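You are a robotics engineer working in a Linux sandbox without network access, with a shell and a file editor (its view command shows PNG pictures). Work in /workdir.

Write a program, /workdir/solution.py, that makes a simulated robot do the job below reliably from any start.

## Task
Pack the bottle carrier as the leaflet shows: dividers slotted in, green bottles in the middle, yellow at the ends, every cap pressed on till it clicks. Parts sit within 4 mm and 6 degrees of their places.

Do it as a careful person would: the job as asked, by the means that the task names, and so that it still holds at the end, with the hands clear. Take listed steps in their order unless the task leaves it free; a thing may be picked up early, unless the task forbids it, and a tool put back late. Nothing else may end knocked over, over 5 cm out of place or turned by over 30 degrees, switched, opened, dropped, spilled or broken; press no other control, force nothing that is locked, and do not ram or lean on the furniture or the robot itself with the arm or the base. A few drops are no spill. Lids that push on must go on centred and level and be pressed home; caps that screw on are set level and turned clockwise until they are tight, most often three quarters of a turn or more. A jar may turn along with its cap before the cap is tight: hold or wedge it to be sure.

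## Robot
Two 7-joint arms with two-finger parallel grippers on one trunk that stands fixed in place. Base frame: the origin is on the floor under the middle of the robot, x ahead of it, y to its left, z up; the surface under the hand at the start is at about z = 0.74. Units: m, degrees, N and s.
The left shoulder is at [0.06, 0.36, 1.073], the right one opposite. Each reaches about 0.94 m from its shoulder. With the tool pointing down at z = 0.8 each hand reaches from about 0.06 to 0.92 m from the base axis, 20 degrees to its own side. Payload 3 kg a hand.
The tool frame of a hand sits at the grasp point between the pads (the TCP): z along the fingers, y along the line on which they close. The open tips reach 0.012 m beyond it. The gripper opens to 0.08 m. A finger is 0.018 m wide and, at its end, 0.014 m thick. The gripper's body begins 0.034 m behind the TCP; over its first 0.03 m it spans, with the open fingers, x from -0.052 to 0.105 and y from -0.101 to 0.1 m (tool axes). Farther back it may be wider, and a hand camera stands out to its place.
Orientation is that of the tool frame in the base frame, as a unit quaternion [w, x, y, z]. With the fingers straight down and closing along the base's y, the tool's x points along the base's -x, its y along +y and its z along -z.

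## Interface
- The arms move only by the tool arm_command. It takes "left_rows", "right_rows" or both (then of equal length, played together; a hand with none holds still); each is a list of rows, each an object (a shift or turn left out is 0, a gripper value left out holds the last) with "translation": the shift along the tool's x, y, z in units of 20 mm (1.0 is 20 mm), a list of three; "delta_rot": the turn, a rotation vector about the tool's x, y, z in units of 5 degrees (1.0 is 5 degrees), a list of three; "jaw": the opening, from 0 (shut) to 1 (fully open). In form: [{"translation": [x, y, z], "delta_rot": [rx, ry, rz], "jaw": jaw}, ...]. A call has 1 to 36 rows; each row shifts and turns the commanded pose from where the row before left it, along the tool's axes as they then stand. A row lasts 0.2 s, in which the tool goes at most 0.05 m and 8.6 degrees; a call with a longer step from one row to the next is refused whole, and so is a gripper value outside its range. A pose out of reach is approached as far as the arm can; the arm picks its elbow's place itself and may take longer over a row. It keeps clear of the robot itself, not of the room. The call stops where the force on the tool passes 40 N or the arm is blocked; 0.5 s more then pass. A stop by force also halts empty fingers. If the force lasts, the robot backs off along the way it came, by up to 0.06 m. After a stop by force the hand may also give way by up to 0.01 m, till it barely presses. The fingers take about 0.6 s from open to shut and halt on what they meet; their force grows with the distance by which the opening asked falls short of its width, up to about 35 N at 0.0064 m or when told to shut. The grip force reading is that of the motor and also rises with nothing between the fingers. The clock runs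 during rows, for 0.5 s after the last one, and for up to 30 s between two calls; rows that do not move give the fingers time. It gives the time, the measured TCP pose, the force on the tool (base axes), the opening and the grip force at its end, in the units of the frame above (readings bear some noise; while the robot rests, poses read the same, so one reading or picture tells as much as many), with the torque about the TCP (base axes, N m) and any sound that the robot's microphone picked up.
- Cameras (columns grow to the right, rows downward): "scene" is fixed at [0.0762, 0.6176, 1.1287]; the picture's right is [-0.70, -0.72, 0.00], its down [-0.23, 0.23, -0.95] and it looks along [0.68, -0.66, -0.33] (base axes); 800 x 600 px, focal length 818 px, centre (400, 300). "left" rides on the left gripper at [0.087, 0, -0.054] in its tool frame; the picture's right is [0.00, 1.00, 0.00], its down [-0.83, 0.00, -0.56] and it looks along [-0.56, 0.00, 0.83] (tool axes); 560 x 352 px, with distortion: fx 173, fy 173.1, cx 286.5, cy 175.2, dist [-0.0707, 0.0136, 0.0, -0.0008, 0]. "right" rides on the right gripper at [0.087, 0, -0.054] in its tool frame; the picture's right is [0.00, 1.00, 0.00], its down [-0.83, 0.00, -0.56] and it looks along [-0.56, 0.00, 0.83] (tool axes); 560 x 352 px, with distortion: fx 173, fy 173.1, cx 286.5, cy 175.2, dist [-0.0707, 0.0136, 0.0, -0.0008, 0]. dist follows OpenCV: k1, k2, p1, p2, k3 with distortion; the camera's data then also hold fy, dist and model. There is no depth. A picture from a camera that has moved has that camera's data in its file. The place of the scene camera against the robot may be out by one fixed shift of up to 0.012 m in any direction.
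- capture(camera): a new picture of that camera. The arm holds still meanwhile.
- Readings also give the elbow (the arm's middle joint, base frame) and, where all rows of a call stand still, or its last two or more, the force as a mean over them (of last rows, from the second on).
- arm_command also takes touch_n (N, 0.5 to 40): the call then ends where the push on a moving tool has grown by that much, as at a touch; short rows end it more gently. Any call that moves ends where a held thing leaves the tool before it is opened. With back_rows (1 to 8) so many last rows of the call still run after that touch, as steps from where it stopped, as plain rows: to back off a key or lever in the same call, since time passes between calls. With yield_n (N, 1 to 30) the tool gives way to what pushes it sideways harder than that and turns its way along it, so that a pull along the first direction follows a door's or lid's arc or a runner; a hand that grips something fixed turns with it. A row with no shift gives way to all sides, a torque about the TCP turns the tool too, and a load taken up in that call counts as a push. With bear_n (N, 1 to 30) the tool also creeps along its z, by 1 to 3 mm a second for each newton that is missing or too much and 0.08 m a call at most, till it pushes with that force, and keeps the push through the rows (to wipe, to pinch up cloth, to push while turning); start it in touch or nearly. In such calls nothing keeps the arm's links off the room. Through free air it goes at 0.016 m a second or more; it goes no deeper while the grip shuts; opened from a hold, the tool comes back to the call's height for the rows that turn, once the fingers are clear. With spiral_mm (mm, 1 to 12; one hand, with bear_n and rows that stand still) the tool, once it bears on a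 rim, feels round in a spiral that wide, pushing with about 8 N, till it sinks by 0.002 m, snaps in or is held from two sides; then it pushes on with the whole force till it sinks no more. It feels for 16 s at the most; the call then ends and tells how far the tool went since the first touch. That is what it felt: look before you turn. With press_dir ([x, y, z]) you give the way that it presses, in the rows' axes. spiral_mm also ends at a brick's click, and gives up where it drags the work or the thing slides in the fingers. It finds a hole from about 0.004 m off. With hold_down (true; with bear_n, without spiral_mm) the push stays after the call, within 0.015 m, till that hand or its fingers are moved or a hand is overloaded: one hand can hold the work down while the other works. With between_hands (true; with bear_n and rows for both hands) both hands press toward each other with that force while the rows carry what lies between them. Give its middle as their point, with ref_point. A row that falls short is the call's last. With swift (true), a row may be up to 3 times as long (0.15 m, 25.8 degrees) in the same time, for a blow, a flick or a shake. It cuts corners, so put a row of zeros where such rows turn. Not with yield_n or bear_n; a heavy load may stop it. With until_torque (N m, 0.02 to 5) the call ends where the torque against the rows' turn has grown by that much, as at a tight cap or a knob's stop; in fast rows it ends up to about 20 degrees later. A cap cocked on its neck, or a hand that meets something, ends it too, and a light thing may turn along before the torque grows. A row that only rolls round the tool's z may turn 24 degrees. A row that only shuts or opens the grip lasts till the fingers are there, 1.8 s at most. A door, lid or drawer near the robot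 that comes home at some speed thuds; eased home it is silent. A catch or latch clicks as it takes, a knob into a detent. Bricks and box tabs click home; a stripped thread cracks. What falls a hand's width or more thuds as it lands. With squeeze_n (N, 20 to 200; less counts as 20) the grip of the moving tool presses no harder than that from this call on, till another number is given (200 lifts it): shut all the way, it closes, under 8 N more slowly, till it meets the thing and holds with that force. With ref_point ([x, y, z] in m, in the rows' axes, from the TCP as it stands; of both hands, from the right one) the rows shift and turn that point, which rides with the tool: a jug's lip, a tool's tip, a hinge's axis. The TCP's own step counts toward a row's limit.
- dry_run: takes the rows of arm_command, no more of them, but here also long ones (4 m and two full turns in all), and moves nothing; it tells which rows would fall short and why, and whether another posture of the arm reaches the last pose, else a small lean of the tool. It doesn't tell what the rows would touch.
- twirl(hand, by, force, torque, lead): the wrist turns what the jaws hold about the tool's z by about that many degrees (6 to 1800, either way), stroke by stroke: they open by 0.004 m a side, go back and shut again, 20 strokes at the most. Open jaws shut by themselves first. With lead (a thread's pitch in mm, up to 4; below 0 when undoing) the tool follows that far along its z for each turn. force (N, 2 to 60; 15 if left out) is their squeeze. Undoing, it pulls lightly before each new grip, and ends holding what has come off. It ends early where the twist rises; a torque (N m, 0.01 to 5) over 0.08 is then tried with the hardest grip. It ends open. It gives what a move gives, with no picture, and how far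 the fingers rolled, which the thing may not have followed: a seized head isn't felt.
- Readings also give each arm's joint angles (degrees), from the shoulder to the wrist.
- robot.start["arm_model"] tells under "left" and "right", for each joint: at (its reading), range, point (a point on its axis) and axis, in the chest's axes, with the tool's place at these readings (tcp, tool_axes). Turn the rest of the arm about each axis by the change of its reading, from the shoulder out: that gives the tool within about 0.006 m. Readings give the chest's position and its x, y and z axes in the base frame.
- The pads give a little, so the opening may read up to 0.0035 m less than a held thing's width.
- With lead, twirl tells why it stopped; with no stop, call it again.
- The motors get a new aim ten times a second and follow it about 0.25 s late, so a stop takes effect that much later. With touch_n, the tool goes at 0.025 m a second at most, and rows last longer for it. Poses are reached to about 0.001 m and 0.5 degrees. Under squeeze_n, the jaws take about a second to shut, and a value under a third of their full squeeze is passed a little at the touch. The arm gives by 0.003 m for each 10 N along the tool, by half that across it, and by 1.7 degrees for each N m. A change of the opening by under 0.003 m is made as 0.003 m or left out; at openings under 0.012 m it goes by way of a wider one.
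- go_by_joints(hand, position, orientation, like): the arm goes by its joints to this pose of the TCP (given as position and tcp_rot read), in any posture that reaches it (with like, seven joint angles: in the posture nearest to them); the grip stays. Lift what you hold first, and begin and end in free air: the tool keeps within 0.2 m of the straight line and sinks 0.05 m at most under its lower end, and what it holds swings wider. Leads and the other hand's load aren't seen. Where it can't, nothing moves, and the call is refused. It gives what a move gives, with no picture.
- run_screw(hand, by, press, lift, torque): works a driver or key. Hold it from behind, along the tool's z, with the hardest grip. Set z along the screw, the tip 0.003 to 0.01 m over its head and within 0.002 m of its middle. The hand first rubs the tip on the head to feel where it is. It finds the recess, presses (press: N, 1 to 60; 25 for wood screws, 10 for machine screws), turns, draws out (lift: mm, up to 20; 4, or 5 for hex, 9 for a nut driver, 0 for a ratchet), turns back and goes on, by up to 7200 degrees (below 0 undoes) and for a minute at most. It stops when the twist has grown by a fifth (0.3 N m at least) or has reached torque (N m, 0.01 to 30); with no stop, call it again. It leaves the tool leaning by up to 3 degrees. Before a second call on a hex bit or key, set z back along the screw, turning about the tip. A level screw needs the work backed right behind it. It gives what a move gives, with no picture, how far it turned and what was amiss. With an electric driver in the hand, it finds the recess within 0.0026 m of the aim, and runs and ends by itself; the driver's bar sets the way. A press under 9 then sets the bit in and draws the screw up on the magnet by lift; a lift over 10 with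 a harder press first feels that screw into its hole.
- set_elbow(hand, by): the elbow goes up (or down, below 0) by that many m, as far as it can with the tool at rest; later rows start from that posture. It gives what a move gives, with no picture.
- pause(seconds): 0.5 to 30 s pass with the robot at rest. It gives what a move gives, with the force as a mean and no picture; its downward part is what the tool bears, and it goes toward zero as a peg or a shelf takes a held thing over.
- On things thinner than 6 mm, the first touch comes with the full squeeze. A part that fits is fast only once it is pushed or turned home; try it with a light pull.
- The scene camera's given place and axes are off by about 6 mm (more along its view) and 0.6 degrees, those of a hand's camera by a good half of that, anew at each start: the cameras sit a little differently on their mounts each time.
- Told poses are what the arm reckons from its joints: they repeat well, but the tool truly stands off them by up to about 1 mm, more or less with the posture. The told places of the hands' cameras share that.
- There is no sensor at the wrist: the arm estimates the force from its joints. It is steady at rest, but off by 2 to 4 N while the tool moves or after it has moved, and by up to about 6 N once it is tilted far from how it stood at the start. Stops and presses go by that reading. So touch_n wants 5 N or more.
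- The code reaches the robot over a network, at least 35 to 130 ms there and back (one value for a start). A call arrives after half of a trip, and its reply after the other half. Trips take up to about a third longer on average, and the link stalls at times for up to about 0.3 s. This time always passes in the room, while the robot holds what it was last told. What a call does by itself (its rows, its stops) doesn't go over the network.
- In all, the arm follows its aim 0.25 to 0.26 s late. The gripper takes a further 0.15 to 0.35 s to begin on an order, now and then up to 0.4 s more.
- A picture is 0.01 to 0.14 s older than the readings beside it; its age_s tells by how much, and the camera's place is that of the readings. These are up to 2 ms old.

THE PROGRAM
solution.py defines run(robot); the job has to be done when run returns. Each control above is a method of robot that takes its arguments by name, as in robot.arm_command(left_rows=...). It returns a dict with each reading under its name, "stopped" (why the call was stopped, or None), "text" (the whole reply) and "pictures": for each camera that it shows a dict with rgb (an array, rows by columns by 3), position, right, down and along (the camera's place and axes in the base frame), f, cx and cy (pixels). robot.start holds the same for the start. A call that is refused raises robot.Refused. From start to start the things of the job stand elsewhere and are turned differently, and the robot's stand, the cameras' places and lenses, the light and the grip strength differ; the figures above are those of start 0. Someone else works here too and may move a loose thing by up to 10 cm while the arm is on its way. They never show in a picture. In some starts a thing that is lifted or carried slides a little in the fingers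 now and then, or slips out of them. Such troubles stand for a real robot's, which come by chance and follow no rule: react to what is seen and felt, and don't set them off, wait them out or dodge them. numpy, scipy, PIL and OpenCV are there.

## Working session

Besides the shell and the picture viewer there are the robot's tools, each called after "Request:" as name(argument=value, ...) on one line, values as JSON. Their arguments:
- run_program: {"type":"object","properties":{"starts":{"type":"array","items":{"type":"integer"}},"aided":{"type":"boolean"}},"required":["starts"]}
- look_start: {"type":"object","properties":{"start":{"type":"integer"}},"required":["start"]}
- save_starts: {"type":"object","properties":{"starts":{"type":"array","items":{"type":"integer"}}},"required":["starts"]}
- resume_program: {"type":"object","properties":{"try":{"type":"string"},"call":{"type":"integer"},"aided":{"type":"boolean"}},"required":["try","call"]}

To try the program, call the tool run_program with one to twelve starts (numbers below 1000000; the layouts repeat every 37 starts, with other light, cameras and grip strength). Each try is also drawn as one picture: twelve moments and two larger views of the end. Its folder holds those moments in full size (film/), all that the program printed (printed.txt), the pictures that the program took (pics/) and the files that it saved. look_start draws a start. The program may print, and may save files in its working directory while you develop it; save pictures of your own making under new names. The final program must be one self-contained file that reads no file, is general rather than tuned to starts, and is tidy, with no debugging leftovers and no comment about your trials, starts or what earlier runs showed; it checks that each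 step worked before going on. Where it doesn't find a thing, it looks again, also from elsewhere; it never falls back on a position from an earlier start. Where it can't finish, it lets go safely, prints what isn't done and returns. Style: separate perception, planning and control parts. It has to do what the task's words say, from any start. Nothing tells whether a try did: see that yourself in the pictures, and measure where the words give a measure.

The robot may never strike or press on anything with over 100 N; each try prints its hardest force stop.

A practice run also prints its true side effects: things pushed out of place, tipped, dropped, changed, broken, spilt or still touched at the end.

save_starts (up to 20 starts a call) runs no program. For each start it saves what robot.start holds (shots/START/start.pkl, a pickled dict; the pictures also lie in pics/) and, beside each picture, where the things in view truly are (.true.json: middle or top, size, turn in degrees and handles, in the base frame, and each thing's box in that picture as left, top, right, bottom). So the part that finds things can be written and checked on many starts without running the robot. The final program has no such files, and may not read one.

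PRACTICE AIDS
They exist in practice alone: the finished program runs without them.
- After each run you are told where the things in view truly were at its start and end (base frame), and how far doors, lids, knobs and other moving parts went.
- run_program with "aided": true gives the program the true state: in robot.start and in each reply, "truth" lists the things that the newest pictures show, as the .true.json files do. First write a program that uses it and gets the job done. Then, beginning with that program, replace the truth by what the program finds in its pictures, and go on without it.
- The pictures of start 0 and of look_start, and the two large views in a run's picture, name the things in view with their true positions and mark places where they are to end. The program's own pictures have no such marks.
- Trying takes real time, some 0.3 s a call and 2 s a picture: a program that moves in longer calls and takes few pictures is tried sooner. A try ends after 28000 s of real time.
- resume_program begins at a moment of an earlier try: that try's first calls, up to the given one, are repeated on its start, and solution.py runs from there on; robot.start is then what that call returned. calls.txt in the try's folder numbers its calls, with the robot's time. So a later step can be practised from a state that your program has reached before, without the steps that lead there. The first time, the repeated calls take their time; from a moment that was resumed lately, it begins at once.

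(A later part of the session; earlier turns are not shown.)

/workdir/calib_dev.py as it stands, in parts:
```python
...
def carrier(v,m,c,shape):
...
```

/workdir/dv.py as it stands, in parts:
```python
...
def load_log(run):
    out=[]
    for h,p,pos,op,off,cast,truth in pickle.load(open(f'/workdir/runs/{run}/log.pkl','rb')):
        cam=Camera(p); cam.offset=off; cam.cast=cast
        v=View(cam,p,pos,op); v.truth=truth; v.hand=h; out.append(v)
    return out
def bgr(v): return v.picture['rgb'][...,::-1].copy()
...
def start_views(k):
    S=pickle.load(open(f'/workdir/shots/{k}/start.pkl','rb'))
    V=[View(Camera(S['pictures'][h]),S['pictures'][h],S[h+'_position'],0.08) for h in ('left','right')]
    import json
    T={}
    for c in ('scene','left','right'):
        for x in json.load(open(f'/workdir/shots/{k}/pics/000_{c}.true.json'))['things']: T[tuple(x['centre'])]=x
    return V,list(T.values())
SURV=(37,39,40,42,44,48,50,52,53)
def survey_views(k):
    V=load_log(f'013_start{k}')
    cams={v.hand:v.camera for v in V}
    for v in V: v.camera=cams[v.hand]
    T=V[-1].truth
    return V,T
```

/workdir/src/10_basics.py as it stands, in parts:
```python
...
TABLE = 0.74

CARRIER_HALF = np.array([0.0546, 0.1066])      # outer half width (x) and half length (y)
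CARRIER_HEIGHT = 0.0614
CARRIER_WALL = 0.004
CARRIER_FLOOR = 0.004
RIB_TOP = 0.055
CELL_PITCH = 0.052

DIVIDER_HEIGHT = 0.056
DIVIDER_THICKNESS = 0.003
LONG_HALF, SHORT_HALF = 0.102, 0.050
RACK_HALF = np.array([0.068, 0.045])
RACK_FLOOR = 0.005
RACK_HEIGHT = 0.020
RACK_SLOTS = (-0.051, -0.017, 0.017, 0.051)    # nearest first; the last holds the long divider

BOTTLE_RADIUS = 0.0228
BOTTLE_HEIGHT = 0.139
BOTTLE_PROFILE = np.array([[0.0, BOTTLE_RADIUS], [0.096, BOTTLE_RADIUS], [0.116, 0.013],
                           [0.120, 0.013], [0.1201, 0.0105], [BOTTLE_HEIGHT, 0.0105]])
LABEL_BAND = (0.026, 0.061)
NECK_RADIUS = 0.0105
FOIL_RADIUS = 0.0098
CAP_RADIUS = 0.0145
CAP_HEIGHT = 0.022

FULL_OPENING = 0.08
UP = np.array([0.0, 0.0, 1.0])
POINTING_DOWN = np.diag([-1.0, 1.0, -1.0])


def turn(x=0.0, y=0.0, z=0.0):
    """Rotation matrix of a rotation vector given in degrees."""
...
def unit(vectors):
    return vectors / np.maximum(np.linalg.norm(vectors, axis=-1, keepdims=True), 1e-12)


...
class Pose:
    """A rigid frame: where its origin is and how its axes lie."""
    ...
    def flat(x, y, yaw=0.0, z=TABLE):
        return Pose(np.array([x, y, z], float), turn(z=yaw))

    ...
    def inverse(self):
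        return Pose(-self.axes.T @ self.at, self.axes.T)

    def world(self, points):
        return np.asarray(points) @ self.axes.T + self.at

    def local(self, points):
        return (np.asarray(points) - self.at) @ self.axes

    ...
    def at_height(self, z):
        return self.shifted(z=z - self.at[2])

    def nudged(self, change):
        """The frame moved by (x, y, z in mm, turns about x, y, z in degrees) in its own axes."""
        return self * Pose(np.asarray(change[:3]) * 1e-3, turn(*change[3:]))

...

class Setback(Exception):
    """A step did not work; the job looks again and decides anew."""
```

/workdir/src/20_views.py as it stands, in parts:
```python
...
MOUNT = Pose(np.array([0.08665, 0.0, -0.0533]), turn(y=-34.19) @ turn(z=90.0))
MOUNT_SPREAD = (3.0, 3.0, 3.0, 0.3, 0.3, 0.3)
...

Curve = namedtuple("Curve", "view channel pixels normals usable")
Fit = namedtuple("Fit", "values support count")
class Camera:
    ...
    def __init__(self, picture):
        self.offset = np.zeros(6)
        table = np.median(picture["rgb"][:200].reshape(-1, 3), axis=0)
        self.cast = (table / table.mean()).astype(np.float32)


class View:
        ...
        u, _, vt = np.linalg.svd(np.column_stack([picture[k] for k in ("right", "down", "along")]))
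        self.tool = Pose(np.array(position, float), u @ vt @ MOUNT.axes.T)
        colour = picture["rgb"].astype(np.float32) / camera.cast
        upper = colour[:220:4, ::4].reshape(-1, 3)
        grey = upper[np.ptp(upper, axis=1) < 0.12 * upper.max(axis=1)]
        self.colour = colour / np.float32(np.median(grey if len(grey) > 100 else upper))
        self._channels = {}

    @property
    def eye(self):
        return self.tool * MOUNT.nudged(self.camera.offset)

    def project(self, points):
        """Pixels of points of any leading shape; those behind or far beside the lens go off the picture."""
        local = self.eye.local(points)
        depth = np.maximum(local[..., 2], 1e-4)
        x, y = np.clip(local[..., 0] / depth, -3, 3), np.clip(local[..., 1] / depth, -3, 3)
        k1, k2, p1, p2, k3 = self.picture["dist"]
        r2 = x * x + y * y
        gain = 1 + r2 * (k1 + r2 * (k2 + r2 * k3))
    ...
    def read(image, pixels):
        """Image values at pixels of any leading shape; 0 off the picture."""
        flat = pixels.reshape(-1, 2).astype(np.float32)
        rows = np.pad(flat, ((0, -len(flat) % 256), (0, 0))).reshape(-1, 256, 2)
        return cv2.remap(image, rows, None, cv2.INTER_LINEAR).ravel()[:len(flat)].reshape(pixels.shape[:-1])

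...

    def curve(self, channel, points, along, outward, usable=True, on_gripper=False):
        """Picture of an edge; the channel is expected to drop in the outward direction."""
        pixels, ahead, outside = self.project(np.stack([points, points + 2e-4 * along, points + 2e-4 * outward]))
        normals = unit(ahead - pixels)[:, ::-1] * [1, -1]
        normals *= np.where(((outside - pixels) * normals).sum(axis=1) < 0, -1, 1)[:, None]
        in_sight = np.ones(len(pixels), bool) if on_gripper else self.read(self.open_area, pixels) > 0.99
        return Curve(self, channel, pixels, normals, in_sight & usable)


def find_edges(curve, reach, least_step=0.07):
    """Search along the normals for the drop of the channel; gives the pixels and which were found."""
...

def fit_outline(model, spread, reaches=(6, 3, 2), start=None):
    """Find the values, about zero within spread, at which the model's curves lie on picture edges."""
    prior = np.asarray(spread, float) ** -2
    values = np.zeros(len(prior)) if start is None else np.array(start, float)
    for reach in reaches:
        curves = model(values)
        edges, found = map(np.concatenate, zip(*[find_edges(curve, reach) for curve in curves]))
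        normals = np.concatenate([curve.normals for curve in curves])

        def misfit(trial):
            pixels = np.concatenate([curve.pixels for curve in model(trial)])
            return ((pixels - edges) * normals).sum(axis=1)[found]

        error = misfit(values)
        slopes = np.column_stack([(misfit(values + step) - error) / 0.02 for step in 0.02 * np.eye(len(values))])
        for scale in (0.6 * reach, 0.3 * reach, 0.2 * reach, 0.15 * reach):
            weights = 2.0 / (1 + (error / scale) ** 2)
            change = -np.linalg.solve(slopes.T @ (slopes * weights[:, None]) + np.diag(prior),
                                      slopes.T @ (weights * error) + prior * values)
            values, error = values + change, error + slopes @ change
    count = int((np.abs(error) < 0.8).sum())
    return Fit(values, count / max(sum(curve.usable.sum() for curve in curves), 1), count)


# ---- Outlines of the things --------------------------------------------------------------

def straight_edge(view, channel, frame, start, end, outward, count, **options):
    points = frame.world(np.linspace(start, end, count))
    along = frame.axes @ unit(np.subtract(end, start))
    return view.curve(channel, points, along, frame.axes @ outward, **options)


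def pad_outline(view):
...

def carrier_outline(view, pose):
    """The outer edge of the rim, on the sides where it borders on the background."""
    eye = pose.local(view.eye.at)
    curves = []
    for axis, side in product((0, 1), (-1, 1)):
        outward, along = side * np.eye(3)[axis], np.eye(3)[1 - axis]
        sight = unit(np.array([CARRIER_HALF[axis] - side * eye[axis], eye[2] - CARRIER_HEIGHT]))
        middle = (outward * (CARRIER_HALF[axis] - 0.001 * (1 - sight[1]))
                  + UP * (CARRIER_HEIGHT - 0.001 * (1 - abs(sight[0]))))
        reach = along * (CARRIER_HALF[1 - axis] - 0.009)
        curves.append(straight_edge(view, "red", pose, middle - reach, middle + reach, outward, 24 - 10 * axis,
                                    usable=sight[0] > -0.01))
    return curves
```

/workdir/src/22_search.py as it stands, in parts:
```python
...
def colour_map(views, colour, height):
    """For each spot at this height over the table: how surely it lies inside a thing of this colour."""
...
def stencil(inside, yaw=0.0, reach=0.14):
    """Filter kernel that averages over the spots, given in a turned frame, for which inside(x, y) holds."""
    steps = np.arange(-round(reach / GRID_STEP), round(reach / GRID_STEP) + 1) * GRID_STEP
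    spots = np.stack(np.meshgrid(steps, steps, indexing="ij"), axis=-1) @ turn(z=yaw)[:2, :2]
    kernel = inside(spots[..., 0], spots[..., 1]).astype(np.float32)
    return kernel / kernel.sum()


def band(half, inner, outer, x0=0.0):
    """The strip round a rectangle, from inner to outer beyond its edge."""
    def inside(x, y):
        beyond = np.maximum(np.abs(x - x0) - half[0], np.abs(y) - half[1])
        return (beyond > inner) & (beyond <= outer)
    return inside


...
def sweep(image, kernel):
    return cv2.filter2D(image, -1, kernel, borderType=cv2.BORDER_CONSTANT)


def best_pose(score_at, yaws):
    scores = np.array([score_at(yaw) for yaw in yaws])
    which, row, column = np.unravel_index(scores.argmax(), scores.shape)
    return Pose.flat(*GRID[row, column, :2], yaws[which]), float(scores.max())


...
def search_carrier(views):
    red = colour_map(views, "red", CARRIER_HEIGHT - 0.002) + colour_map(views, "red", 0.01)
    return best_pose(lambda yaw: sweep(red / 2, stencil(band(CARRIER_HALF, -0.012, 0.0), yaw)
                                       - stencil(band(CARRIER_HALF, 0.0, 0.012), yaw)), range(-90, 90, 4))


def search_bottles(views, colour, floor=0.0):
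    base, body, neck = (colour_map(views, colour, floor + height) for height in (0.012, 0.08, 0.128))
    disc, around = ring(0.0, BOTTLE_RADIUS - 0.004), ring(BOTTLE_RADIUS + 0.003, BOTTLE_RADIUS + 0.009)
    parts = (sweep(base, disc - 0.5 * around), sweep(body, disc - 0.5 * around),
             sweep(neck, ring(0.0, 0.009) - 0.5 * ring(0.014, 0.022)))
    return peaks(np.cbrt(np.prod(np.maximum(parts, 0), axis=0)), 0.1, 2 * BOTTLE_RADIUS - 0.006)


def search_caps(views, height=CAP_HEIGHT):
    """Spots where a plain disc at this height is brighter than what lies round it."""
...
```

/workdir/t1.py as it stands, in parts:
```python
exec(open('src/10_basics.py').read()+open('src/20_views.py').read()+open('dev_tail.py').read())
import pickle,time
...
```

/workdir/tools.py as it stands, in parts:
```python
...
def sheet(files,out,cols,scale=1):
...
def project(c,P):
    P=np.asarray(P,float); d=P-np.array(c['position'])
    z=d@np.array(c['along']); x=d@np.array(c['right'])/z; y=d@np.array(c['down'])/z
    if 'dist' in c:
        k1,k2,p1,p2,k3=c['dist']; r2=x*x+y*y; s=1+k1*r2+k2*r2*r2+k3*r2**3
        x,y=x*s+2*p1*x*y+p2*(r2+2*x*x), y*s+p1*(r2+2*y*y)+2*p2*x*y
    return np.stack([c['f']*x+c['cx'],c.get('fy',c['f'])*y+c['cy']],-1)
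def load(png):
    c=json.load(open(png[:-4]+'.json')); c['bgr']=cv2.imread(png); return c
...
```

View /workdir/tmp/a.png

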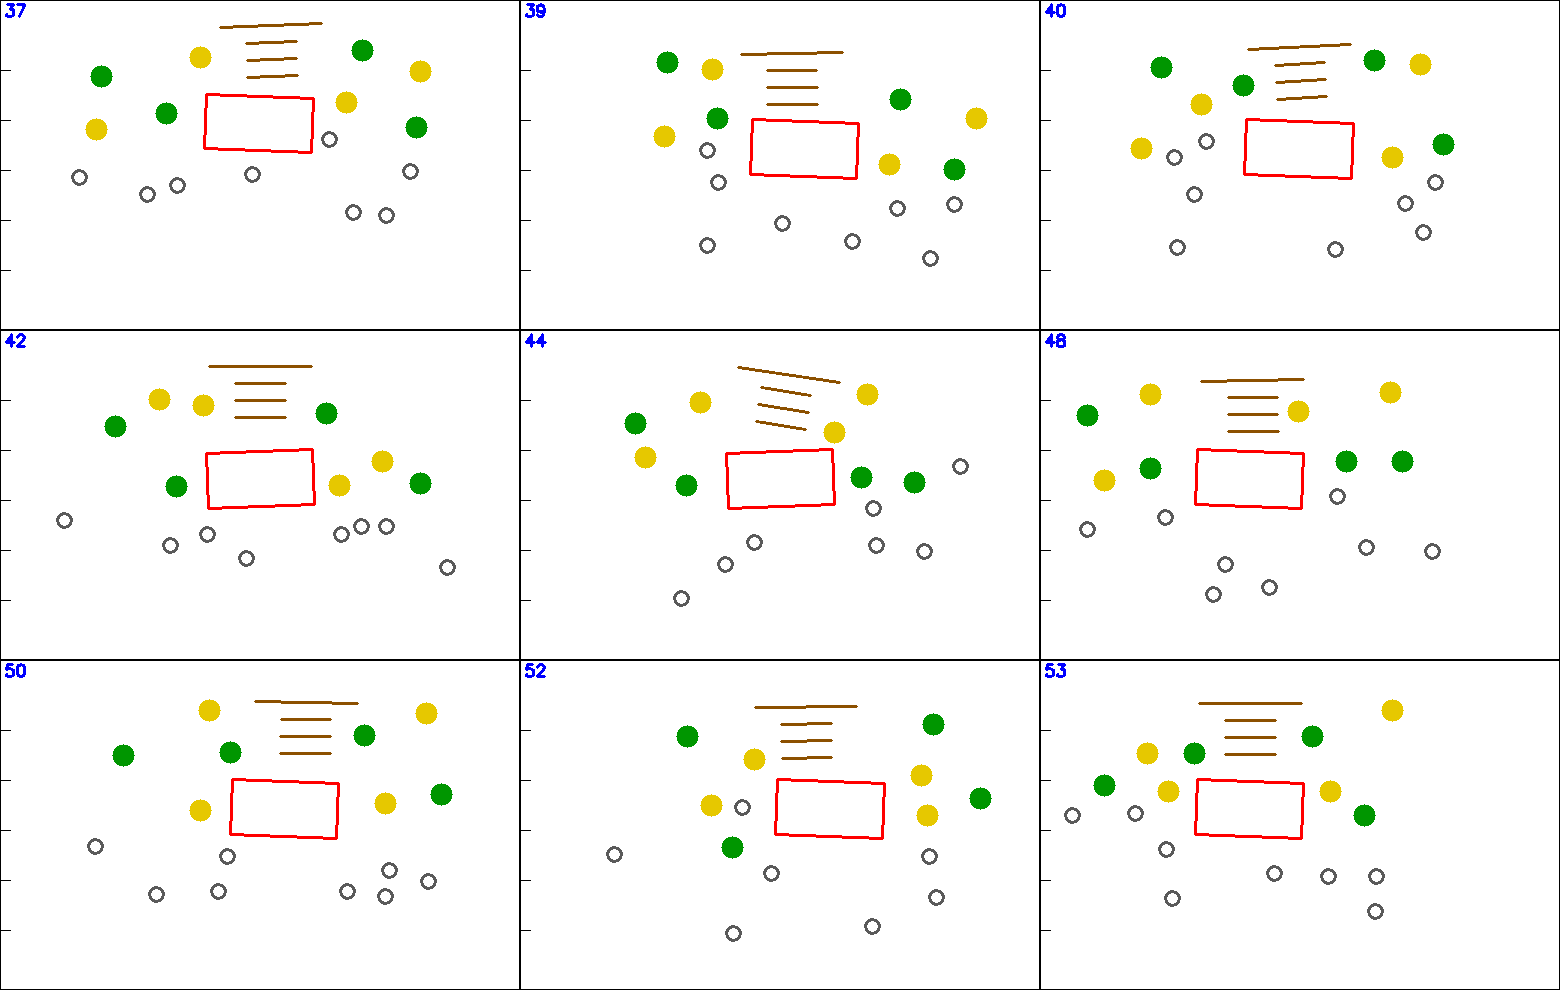

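```bash
cd /workdir; python3 - <<'EOF'
s=open('src/10_basics.py').read()
a=s.index('CARRIER_HALF ='); b=s.index('FULL_OPENING')
s=s[:a]+'''CARRIER_HALF = np.array([0.0546, 0.1066])      # outer half width (x) and half length (y)
CARRIER_HEIGHT = 0.0614
CARRIER_WALL = 0.004
CARRIER_FLOOR = 0.004
CELL_PITCH = 0.052

DIVIDER_HEIGHT = 0.056
DIVIDER_THICKNESS = 0.003
RACK_HALF = np.array([0.068, 0.045])
RACK_FLOOR = 0.005
RACK_HEIGHT = 0.020
RACK_SLOTS = (-0.051, -0.017, 0.017, 0.051)    # nearest first; the last holds the long divider

BOTTLE_RADIUS = 0.0228
BOTTLE_HEIGHT = 0.139
SHOULDER, COLLAR, NECK = 0.096, 0.116, 0.120   # heights at which these parts begin
COLLAR_RADIUS, NECK_RADIUS, FOIL_RADIUS = 0.013, 0.0105, 0.0098
LABEL_BAND = (0.026, 0.061)
CAP_RADIUS = 0.0145
CAP_HEIGHT = 0.022
CAP_OVERLAP = 0.017                            # how far a seated cap reaches down over the neck

BOTTLES, DIVIDERS = ("green", "yellow"), ("long", "short")
BOXES = {"carrier": (*CARRIER_HALF, CARRIER_HEIGHT), "rack": (*RACK_HALF, RACK_HEIGHT),
         "long": (DIVIDER_THICKNESS / 2, 0.102, DIVIDER_HEIGHT),
         "short": (DIVIDER_THICKNESS / 2, 0.050, DIVIDER_HEIGHT)}
PROFILES = {"cap": ((0.0, CAP_HEIGHT), (CAP_RADIUS, CAP_RADIUS)),
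            **dict.fromkeys(BOTTLES, ((0.0, SHOULDER, COLLAR, NECK, NECK + 1e-4, BOTTLE_HEIGHT),
                                      (BOTTLE_RADIUS,) * 2 + (COLLAR_RADIUS,) * 2 + (NECK_RADIUS,) * 2))}

'''+s[b:]
s=s.replace('''class Setback(Exception):''','''@dataclass(eq=False)
class Thing:
    """A thing on the table. Its frame lies in the middle of its underside; a divider runs along y."""
    kind: str
    pose: Pose

    @property
    def height(self):
        return BOXES[self.kind][2] if self.kind in BOXES else PROFILES[self.kind][0][-1]

    @property
    def middle(self):
        return self.pose.world(UP * self.height / 2)

    @property
    def radius(self):
        """Of the smallest ball round the middle that holds the thing."""
        width = np.hypot(*BOXES[self.kind][:2]) if self.kind in BOXES else PROFILES[self.kind][1][0]
        return np.hypot(width, self.height / 2)

    def gap(self, points):
        """Distance of points from the thing; below zero inside it."""
        x, y, z = np.moveaxis(self.pose.local(points), -1, 0)
        beyond = [np.maximum(-z, z - self.height)]
        if self.kind in BOXES:
            beyond += [np.abs(x) - BOXES[self.kind][0], np.abs(y) - BOXES[self.kind][1]]
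        else:
            beyond += [np.hypot(x, y) - np.interp(z, *PROFILES[self.kind])]
        return np.linalg.norm(np.maximum(beyond, 0), axis=0) + np.minimum(np.max(beyond, axis=0), 0)

    def moved_to(self, pose):
        return Thing(self.kind, pose)


class Setback(Exception):''')
open('src/10_basics.py','w').write(s)

s=open('src/20_views.py').read()
s=s.replace('Curve = namedtuple("Curve", "view channel pixels normals usable")','Curve = namedtuple("Curve", "view channel points pixels normals usable")')
s=s.replace('return Curve(self, channel, pixels, normals, in_sight & usable)','return Curve(self, channel, points, pixels, normals, in_sight & usable)')
s=s.replace('''    @property
    def eye(self):
        return self.tool * MOUNT.nudged(self.camera.offset)
''','''    @property
    def eye(self):
        return self.tool * self.camera.mount
''')
s=s.replace('''        self.offset = np.zeros(6)
        table''','''        self.mount = MOUNT
        table''')
s=s.replace('''    def curve(self, channel''','''    def hidden(self, points, things):
        """Which of the points lie behind one of the things."""
        eye = self.eye.at
        rays = points[:, None] + np.arange(0.003, 0.3, 0.006)[:, None] * unit(eye - points)[:, None]
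        before_eye = ((eye - rays) * (eye - points)[:, None]).sum(axis=-1) > 0
        blocked = np.zeros(len(points), bool)
        for thing in things:
            near = before_eye & (np.linalg.norm(rays - thing.middle, axis=-1) < thing.radius + 0.002)
            if near.any():
                blocked[np.nonzero(near)[0][thing.gap(rays[near]) < 0.001]] = True
        return blocked

    def curve(self, channel''')
s=s.replace('''def fit_outline(model, spread, reaches=(6, 3, 2), start=None):''','''def fit_outline(model, spread, reaches, others=()):''')
s=s.replace('''    values = np.zeros(len(prior)) if start is None else np.array(start, float)
''','''    values = np.zeros(len(prior))
''')
s=s.replace('''        curves = model(values)
        edges,''','''        curves = [curve._replace(usable=curve.usable & ~curve.view.hidden(curve.points, others))
                  for curve in model(values)]
        edges,''')
s=s.replace("return Fit(values, count / max(sum(curve.usable.sum() for curve in curves), 1), count)","return Fit(values, count / max(sum(int(curve.usable.sum()) for curve in curves), 1), count)")
a=s.index('# ---- Outlines of the things')
open('src/20_views.py','w').write(s[:a])
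o=s[a:]
o=o.replace('def carrier_outline(view, pose):\n    """The outer edge of the rim, on the sides where it borders on the background."""\n    eye = pose.local(view.eye.at)','def carrier_outline(view, carrier):\n    """The outer edge of the rim, on the sides where it borders on the background."""\n    pose = carrier.pose\n    eye = pose.local(view.eye.at)')
o+='''def box_outline(view, thing, channel="yellow"):
    """The top's edges that face away from the eye, and the two upright edges that bound the box."""
    *half, height = BOXES[thing.kind]
    eye, curves = thing.pose.local(view.eye.at), []
    facing = {(axis, side): side * eye[axis] > half[axis] for axis, side in product((0, 1), (-1, 1))}
    for (axis, side), faces in facing.items():
        outward, reach = side * np.eye(3)[axis], np.eye(3)[1 - axis] * (half[1 - axis] - 0.004)
        if half[1 - axis] > 0.01:
            middle = outward * half[axis] + UP * height
            curves.append(straight_edge(view, channel, thing.pose, middle - reach, middle + reach, outward, 14,
                                        usable=not faces))
    for x, y in product((-1, 1), repeat=2):
        corner = np.array([x * half[0], y * half[1], height])
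        curves.append(straight_edge(view, channel, thing.pose, corner - 0.003 * UP, corner - 0.55 * height * UP,
                                    unit(np.array([x, y, 0.0])), 6 if thing.kind in DIVIDERS else 1,
                                    usable=facing[0, x] != facing[1, y]))
    return curves


def round_edge(view, channel, pose, heights, radii, angles, upright, sign=1, **options):
    """Points on a round thing, at angles counted from the side of the eye, on a flank or on a rim."""
    eye = pose.local(view.eye.at)
    heights, radii, angles = np.broadcast_arrays(heights, radii, np.radians(angles) + np.arctan2(eye[1], eye[0]))
    outward = np.stack([np.cos(angles), np.sin(angles), 0 * angles], axis=-1)
    points = outward * radii[:, None] + UP * heights[:, None]
    along = unit(np.gradient(points, axis=0)) if upright else np.cross(UP, outward)
    return view.curve(channel, pose.world(points), along @ pose.axes.T, sign * outward @ pose.axes.T, **options)


def flanks(view, channel, thing, low, high, count, **options):
    """The two sides of a round thing between two heights."""
    heights = np.linspace(low, high, count)
    radii = np.interp(heights, *PROFILES[thing.kind])
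    eye = thing.pose.local(view.eye.at)
    cosine = (radii[0] + (radii[-1] - radii[0]) / (high - low) * (eye[2] - low)) / np.hypot(*eye[:2])
    angle = np.degrees(np.arccos(np.clip(cosine, -1, 1)))
    usable = options.pop("usable", True) and abs(cosine) < 0.9
    return [round_edge(view, channel, thing.pose, heights, radii, side * angle, True, usable=usable, **options)
            for side in (-1, 1)]


def neck_outline(view, bottle):
    """The near rim of the foil and the sides of the neck."""
    eye = bottle.pose.local(view.eye.at)
    aslant = np.hypot(*eye[:2]) > 0.7 * (eye[2] - BOTTLE_HEIGHT)
    return [round_edge(view, bottle.kind, bottle.pose, BOTTLE_HEIGHT, FOIL_RADIUS, np.linspace(-75, 75, 11), False, -1),
            *flanks(view, bottle.kind, bottle, NECK + 0.005, BOTTLE_HEIGHT - 0.004, 4, usable=aslant)]


def bottle_outline(view, bottle):
    colour = bottle.kind
    return [*neck_outline(view, bottle),
            *flanks(view, colour, bottle, LABEL_BAND[1] + 0.006, SHOULDER - 0.003, 5),
            *flanks(view, colour, bottle, 0.006, LABEL_BAND[0] - 0.005, 3)]


def cap_outline(view, cap):
    return [round_edge(view, "blue", cap.pose, CAP_HEIGHT, CAP_RADIUS - 0.0004, np.arange(0, 360, 20), False)]


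OUTLINES = {"carrier": carrier_outline, "cap": cap_outline, **dict.fromkeys(BOTTLES, bottle_outline),
            **dict.fromkeys(("rack", *DIVIDERS), box_outline)}


def refine(things, views, spread, reaches=(6, 3, 2), others=(), outline=None):
    """Fit things that move as one. The spread tells how far the first may be off: x, y, z in mm and three turns."""
    free, lead = np.nonzero(spread)[0], things[0].pose
    riders = [lead.inverse() * thing.pose for thing in things]

    def placed(values):
        pose = lead.nudged(np.bincount(free, values, 6))
        return [thing.moved_to(pose * rider) for thing, rider in zip(things, riders)]

    def model(values):
        return [curve for thing in placed(values) for view in views
                for curve in (outline or OUTLINES[thing.kind])(view, thing)]

    fit = fit_outline(model, np.asarray(spread)[free], reaches, others)
    return placed(fit.values)[0].pose, fit


def calibrate(camera, views, carrier):
    """Find how the camera truly sits on its hand, from the pads and the carrier's rim in two views."""
    def placed(values):
        camera.mount = MOUNT.nudged(values[:6])
        return carrier.moved_to(carrier.pose.nudged([*values[6:9], 0, 0, values[9]]))

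    def model(values):
        moved = placed(values)
        return [curve for view in views for curve in carrier_outline(view, moved) + pad_outline(view)]

    fit = fit_outline(model, (*MOUNT_SPREAD, 30, 30, 1, 10), (14, 10, 6, 3, 2))
    return placed(fit.values).pose.at_height(TABLE), fit


'''
open('src/21_outlines.py','w').write(o)

s=open('src/22_search.py').read()
s=s.replace('''def search_bottles(''','''def search_rack(views, slots):
    """Gives the pose of the rack; slots tells by kind what should stand in each of them."""
    body, top = colour_map(views, "brown", RACK_HEIGHT - 0.004), colour_map(views, "brown", 0.052)
    boards = [(BOXES[kind], x) for kind, x in zip(slots, RACK_SLOTS) if kind]

    def score_at(yaw):
        score = sweep(body, stencil(band(RACK_HALF, -0.012, 0.0), yaw) - stencil(band(RACK_HALF, 0.0, 0.012), yaw))
        for box, x in boards:
            score += sweep(top, stencil(band(box, -1, 0.001, x), yaw) - stencil(band(box, 0.008, 0.016, x), yaw)) / 2
        return score
    return best_pose(score_at, range(-60, 61, 4))


def search_bottles(''')
open('src/22_search.py','w').write(s)
s=open('dv.py').read()
s=s.replace("cam.offset=off;","cam.mount=off if isinstance(off,Pose) else Pose(*off) if isinstance(off,tuple) else MOUNT.nudged(off);")
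open('dv.py','w').write(s)
EOF
cat > t3.py <<'EOF'
exec(open('dv.py').read())
def nearest(V,t,n=4):
    def cost(v):
        return np.linalg.norm(v.eye.at-t.middle)+(1-v.read(v.open_area,v.project(t.middle[None]))[0])
    return sorted(V,key=cost)[:n]
for k in SURV:
    V,T=survey_views(k); t=time.time()
    T=start_views(k-37)[1]
    c,s=search_carrier(V); car=Thing('carrier',c); car.pose,f=refine([car],nearest(V,car),(10,10,0,0,0,5))
    line=f'{k} car {f.support:.2f}'
    B=[np.array(x['centre'][:2]) for x in T if 'refill' in x['name']]
    C=[np.array(x['centre'][:2]) for x in T if 'cap' in x['name']]
    bs=[Thing(col,p) for col in BOTTLES for p,s in search_bottles(V,col)[:4]]
    for b in bs:
        b.pose,f=refine([b],nearest(V,b),(10,10,0,0,0,0),(7,4,2),[car]+[o for o in bs if o is not b])
        line+=f' {b.kind[0]}{f.support:.2f}/{min(np.linalg.norm(b.pose.xy-x) for x in B)*1e3:.1f}'
    kinds=('short','short','short','long')
    r,s=search_rack(V,kinds); rack=Thing('rack',r); ds=[Thing(kd,r*Pose.flat(x,0,0,RACK_FLOOR)) for kd,x in zip(kinds,RACK_SLOTS)]
    r2,f=refine([rack]+ds,nearest(V,rack),(10,10,0,0,0,5),(5,3,2),[car]+bs)
    D=np.mean([x['centre'][:2] for x in T if 'divider' in x['name']],0); yaw=[x['yaw'] for x in T if 'divider' in x['name']][0]+90
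    line+=f'\n   rack {s:.2f} {(r.xy-D)*1e3} {r.yaw-yaw:.1f} -> {(r2.xy-D)*1e3} {r2.yaw-yaw:.1f} {f.support:.2f} caps'
    for p,s in search_caps(V)[:12]:
        cap=Thing('cap',p); cap.pose,f=refine([cap],nearest(V,cap),(5,5,0,0,0,0),(3,2),[car,rack]+bs+ds)
        e=min(np.linalg.norm(cap.pose.xy-x) for x in C)*1e3
        line+=f' {f.support:.2f}/{f.count}'+(f'/{e:.1f}' if e<20 else '')
    print(line,f'{time.time()-t:.1f}s')
EOF
python3 t3.py
```

```text
37 car 0.98 g0.48/0.4 g0.42/0.7 g0.58/1.6 g0.36/1.5 y0.46/0.4 y0.74/1.0 y0.71/1.3 y0.64/1.0
   rack 1.25 [-1.   1.5] -2.0 -> [1.44 0.83] -0.5 0.51 caps 0.95/59/1.0 1.00/72 0.92/55 0.92/66/1.0 0.89/58/1.5 1.00/64/0.6 0.81/58 0.78/56 0.06/2 0.08/3 0.12/9 0.17/12 4.0s
39 car 1.00 g0.54/0.5 g0.46/0.9 g0.48/1.0 g0.45/0.7 y0.64/0.8 y0.72/0.3 y0.64/0.5 y0.73/0.5
   rack 1.33 [ 1.  -0.5] -1.0 -> [1.21 0.07] -0.4 0.57 caps 0.93/67/0.7 0.90/65/0.3 1.00/72 0.93/67/1.1 0.76/55/0.7 0.93/67 0.89/62 1.00/36 0.00/0 0.02/1 0.00/0 0.00/0 4.0s
40 car 0.94 g0.43/1.2 g0.38/0.7 g0.50/0.5 g0.41/1.5 y0.68/1.2 y0.62/0.5 y0.72/1.2 y0.65/0.4
   rack 1.28 [0.   0.25] -3.0 -> [ 0.85 -0.34] -0.1 0.57 caps 0.85/61/0.8 0.83/60/0.7 0.86/62 0.81/43/1.4 0.82/59 0.82/59 0.79/46 0.87/40/1.2 0.00/0 0.00/0 0.18/13 0.00/0 3.9s
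42 car 0.99 g0.38/0.2 g0.40/1.4 g0.45/0.9 g0.49/1.2 y0.66/1.0 y0.85/0.4 y0.65/0.5 y0.62/0.3
   rack 1.20 [-3. -0.] -0.0 -> [ 0.7  -0.74] -0.1 0.56 caps 0.97/70/1.2 0.96/64/1.6 0.99/71/1.2 0.97/60 0.98/60 1.00/72 0.96/69/1.5 1.00/44 0.00/0 0.03/1 0.00/0 0.00/0 4.0s
44 car 0.77 g0.39/0.3 g0.47/1.0 g0.23/0.9 g0.38/1.1 y0.56/0.7 y0.59/1.0 y0.53/0.6 y0.51/2.0
   rack 1.21 [-1.75 -0.25] 1.0 -> [ 0.55 -0.04] 0.1 0.34 caps 0.68/49 0.93/67/1.0 0.82/55/2.0 0.53/38 0.56/37/3.1 0.73/47 1.00/36 0.02/1 1.00/18/1.4 0.00/0 0.10/7 0.00/0 3.9s
48 car 0.97 g0.49/1.8 g0.58/0.8 g0.36/0.1 g0.48/0.2 y0.74/0.6 y0.69/0.8 y0.75/0.6 y0.65/1.1
   rack 1.24 [-2.  1.] -1.0 -> [ 0.79 -0.08] -0.2 0.50 caps 0.86/62 0.91/53/1.3 0.85/61/0.5 0.83/60 0.86/62/0.4 0.83/60 0.79/57 1.00/59/1.4 0.00/0 0.34/17 0.00/0 0.00/0 3.9s
50 car 0.93 g0.37/0.7 g0.44/1.7 g0.46/0.6 g0.44/0.7 y0.61/0.8 y0.64/0.4 y0.62/0.7 y0.45/1.0
   rack 1.22 [0.   0.75] 1.0 -> [ 0.22 -0.41] -0.1 0.46 caps 0.70/40/0.9 0.75/54 0.72/52/0.6 0.83/50 0.70/45 0.66/41/1.1 0.77/43 0.64/23/0.8 0.03/1 0.42/14 0.00/0 0.00/0 3.9s
52 car 1.00 g0.40/0.8 g0.52/0.3 g0.42/0.6 g0.28/0.3 y0.55/0.4 y0.69/0.5 y0.58/1.3 y0.68/0.7
   rack 1.27 [0. 1.] -1.0 -> [0.93 0.01] -0.3 0.55 caps 0.85/61/0.7 0.85/58/0.2 0.92/58 0.85/56/0.7 0.78/56 0.70/38/1.2 0.89/39 0.00/0 1.00/52 0.00/0 0.00/0 0.00/0 3.8s
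53 car 0.92 g0.48/1.2 g0.34/1.3 g0.45/1.2 g0.48/2.0 y0.59/0.7 y0.53/1.0 y0.58/1.8 y0.61/0.8
   rack 1.29 [-1.  1.] -0.0 -> [1.49 0.12] -0.3 0.54 caps 0.88/63/1.0 0.94/64/1.2 0.93/52/0.4 1.00/72 1.00/72 0.92/61 0.97/60/0.4 0.96/52 0.00/0 0.00/0 0.12/7 0.03/1 4.0s
```

```bash
cd /workdir; cat >> dv.py <<'EOF'
def marks(v,curves,box,s=4,reach=2,label=None,others=()):
    x0,y0,x1,y1=box
    im=cv2.resize(bgr(v)[y0:y1,x0:x1],None,fx=s,fy=s,interpolation=cv2.INTER_CUBIC)
    for c in curves:
        c=c._replace(usable=c.usable&~v.hidden(c.points,others))
        e,f=find_edges(c,reach)
        for p,u,q,g in zip(c.pixels,c.usable,e,f):
            if not u: continue
            d=lambda p,col,r: cv2.circle(im,tuple(int(a*8) for a in ((p-[x0,y0]+0.5)*s-0.5)),r,col,-1,cv2.LINE_AA,3)
            ok=g and np.linalg.norm(p-q)<0.8
            d(p,(255,255,0) if ok else (255,0,255),12)
            if g and not ok: d(q,(255,0,0),10)
    if label is not None: cv2.putText(im,str(label),(4,16),0,0.55,(255,0,0),2)
    return im
def around(v,p,w,h):
    x,y=v.project(p); x=int(np.clip(x-w/2,0,560-w)); y=int(np.clip(y-h/2,0,352-h)); return (x,y,x+w,y+h)
EOF
cat > t4.py <<'EOF'
exec(open('dv.py').read())
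ims=[]
for k in (44,37):
    V,T=survey_views(k); T=start_views(k-37)[1]
    B=[np.array(x['centre'][:2]) for x in T if 'refill' in x['name']]
    bs=[Thing(col,Pose.flat(*min(B,key=lambda b:np.linalg.norm(b-p.xy)))) for col in BOTTLES for p,s in search_bottles(V,col)[:4]]
    ds=[Thing(x['name'].split()[0],Pose.flat(*x['centre'][:2],x['yaw']+90,0.745)) for x in T if 'divider' in x['name']]
    rack=Thing('rack',Pose.flat(*np.mean([d.pose.xy for d in ds],0),ds[0].pose.yaw))
    for v in (V[2],V[4],V[9]):
        cs=[c for t in bs+ds+[rack] for c in OUTLINES[t.kind](v,t)]
        ims.append(marks(v,cs,around(v,np.array([0.76,v.tool.at[1]*0.7,0.8]),170,130),3))
sheet(ims,'tmp/a.png',3)
EOF
python3 t4.py
```

```text
(no output)
```

View /workdir/tmp/a.png

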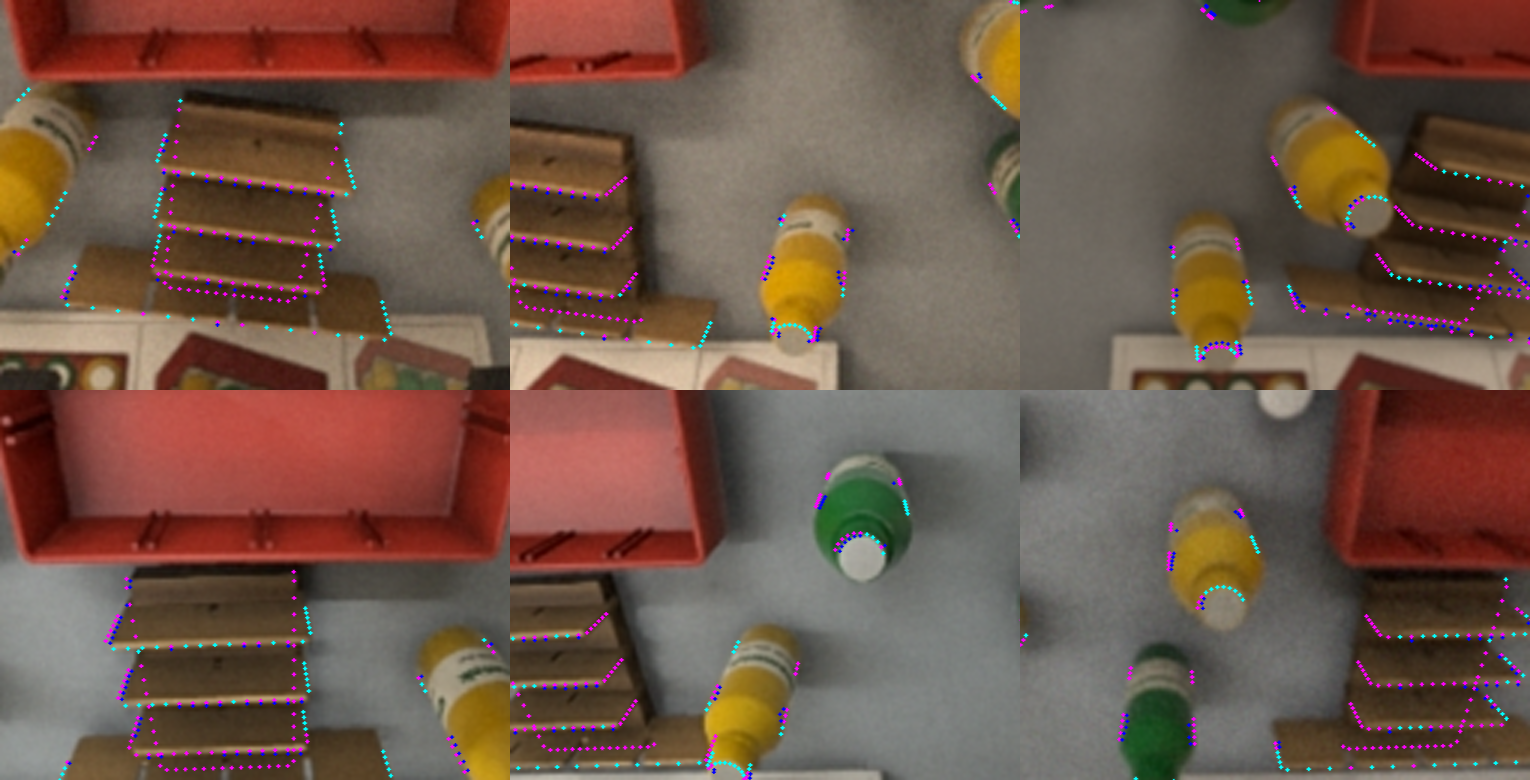

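```bash
cd /workdir; ls runs/010_start1/pics | wc -l; python3 - <<'EOF'
from tools import *
import glob
F=sorted(glob.glob('runs/010_start1/pics/*.png'))
sel=[]
for f in F:
    c=load(f); sel.append((f,c['position']))
print(' '.join(f"{i}:{p[2]:.3f}" for i,(f,p) in enumerate(sel)))
ims=[]
for i in (6,7,8,9,12,14,15,16,32,33,34,37):
    im=cv2.resize(cv2.imread(sel[i][0])[0:330,150:420],None,fx=1.45,fy=1.45,interpolation=cv2.INTER_CUBIC); cv2.putText(im,str(i),(4,16),0,0.55,(255,0,0),2); ims.append(im)
sheet(ims,'tmp/a.png',4)
EOF
```

```text
158
0:1.112 1:1.117 2:1.136 3:1.023 4:1.012 5:0.983 6:0.914 7:0.953 8:0.914 9:0.847 10:0.983 11:0.983 12:0.914 13:0.953 14:0.914 15:0.847 16:0.983 17:0.983 18:0.912 19:0.953 20:0.915 21:0.846 22:0.983 23:0.984 24:0.913 25:0.953 26:0.915 27:0.847 28:0.983 29:0.983 30:1.053 31:0.974 32:0.921 33:0.921 34:1.083 35:1.084 36:0.994 37:0.994 38:0.992 39:0.992 40:0.992 41:0.992 42:0.991 43:0.991 44:0.992 45:0.992 46:0.992 47:0.992 48:0.992 49:0.992 50:0.992 51:0.992 52:0.991 53:0.991 54:0.925 55:1.003 56:1.003 57:1.053 58:0.973 59:0.921 60:0.921 61:1.083 62:1.083 63:0.995 64:0.995 65:0.925 66:1.003 67:1.003 68:1.053 69:0.972 70:0.921 71:0.922 72:1.084 73:1.083 74:0.995 75:0.995 76:0.926 77:1.003 78:1.003
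```

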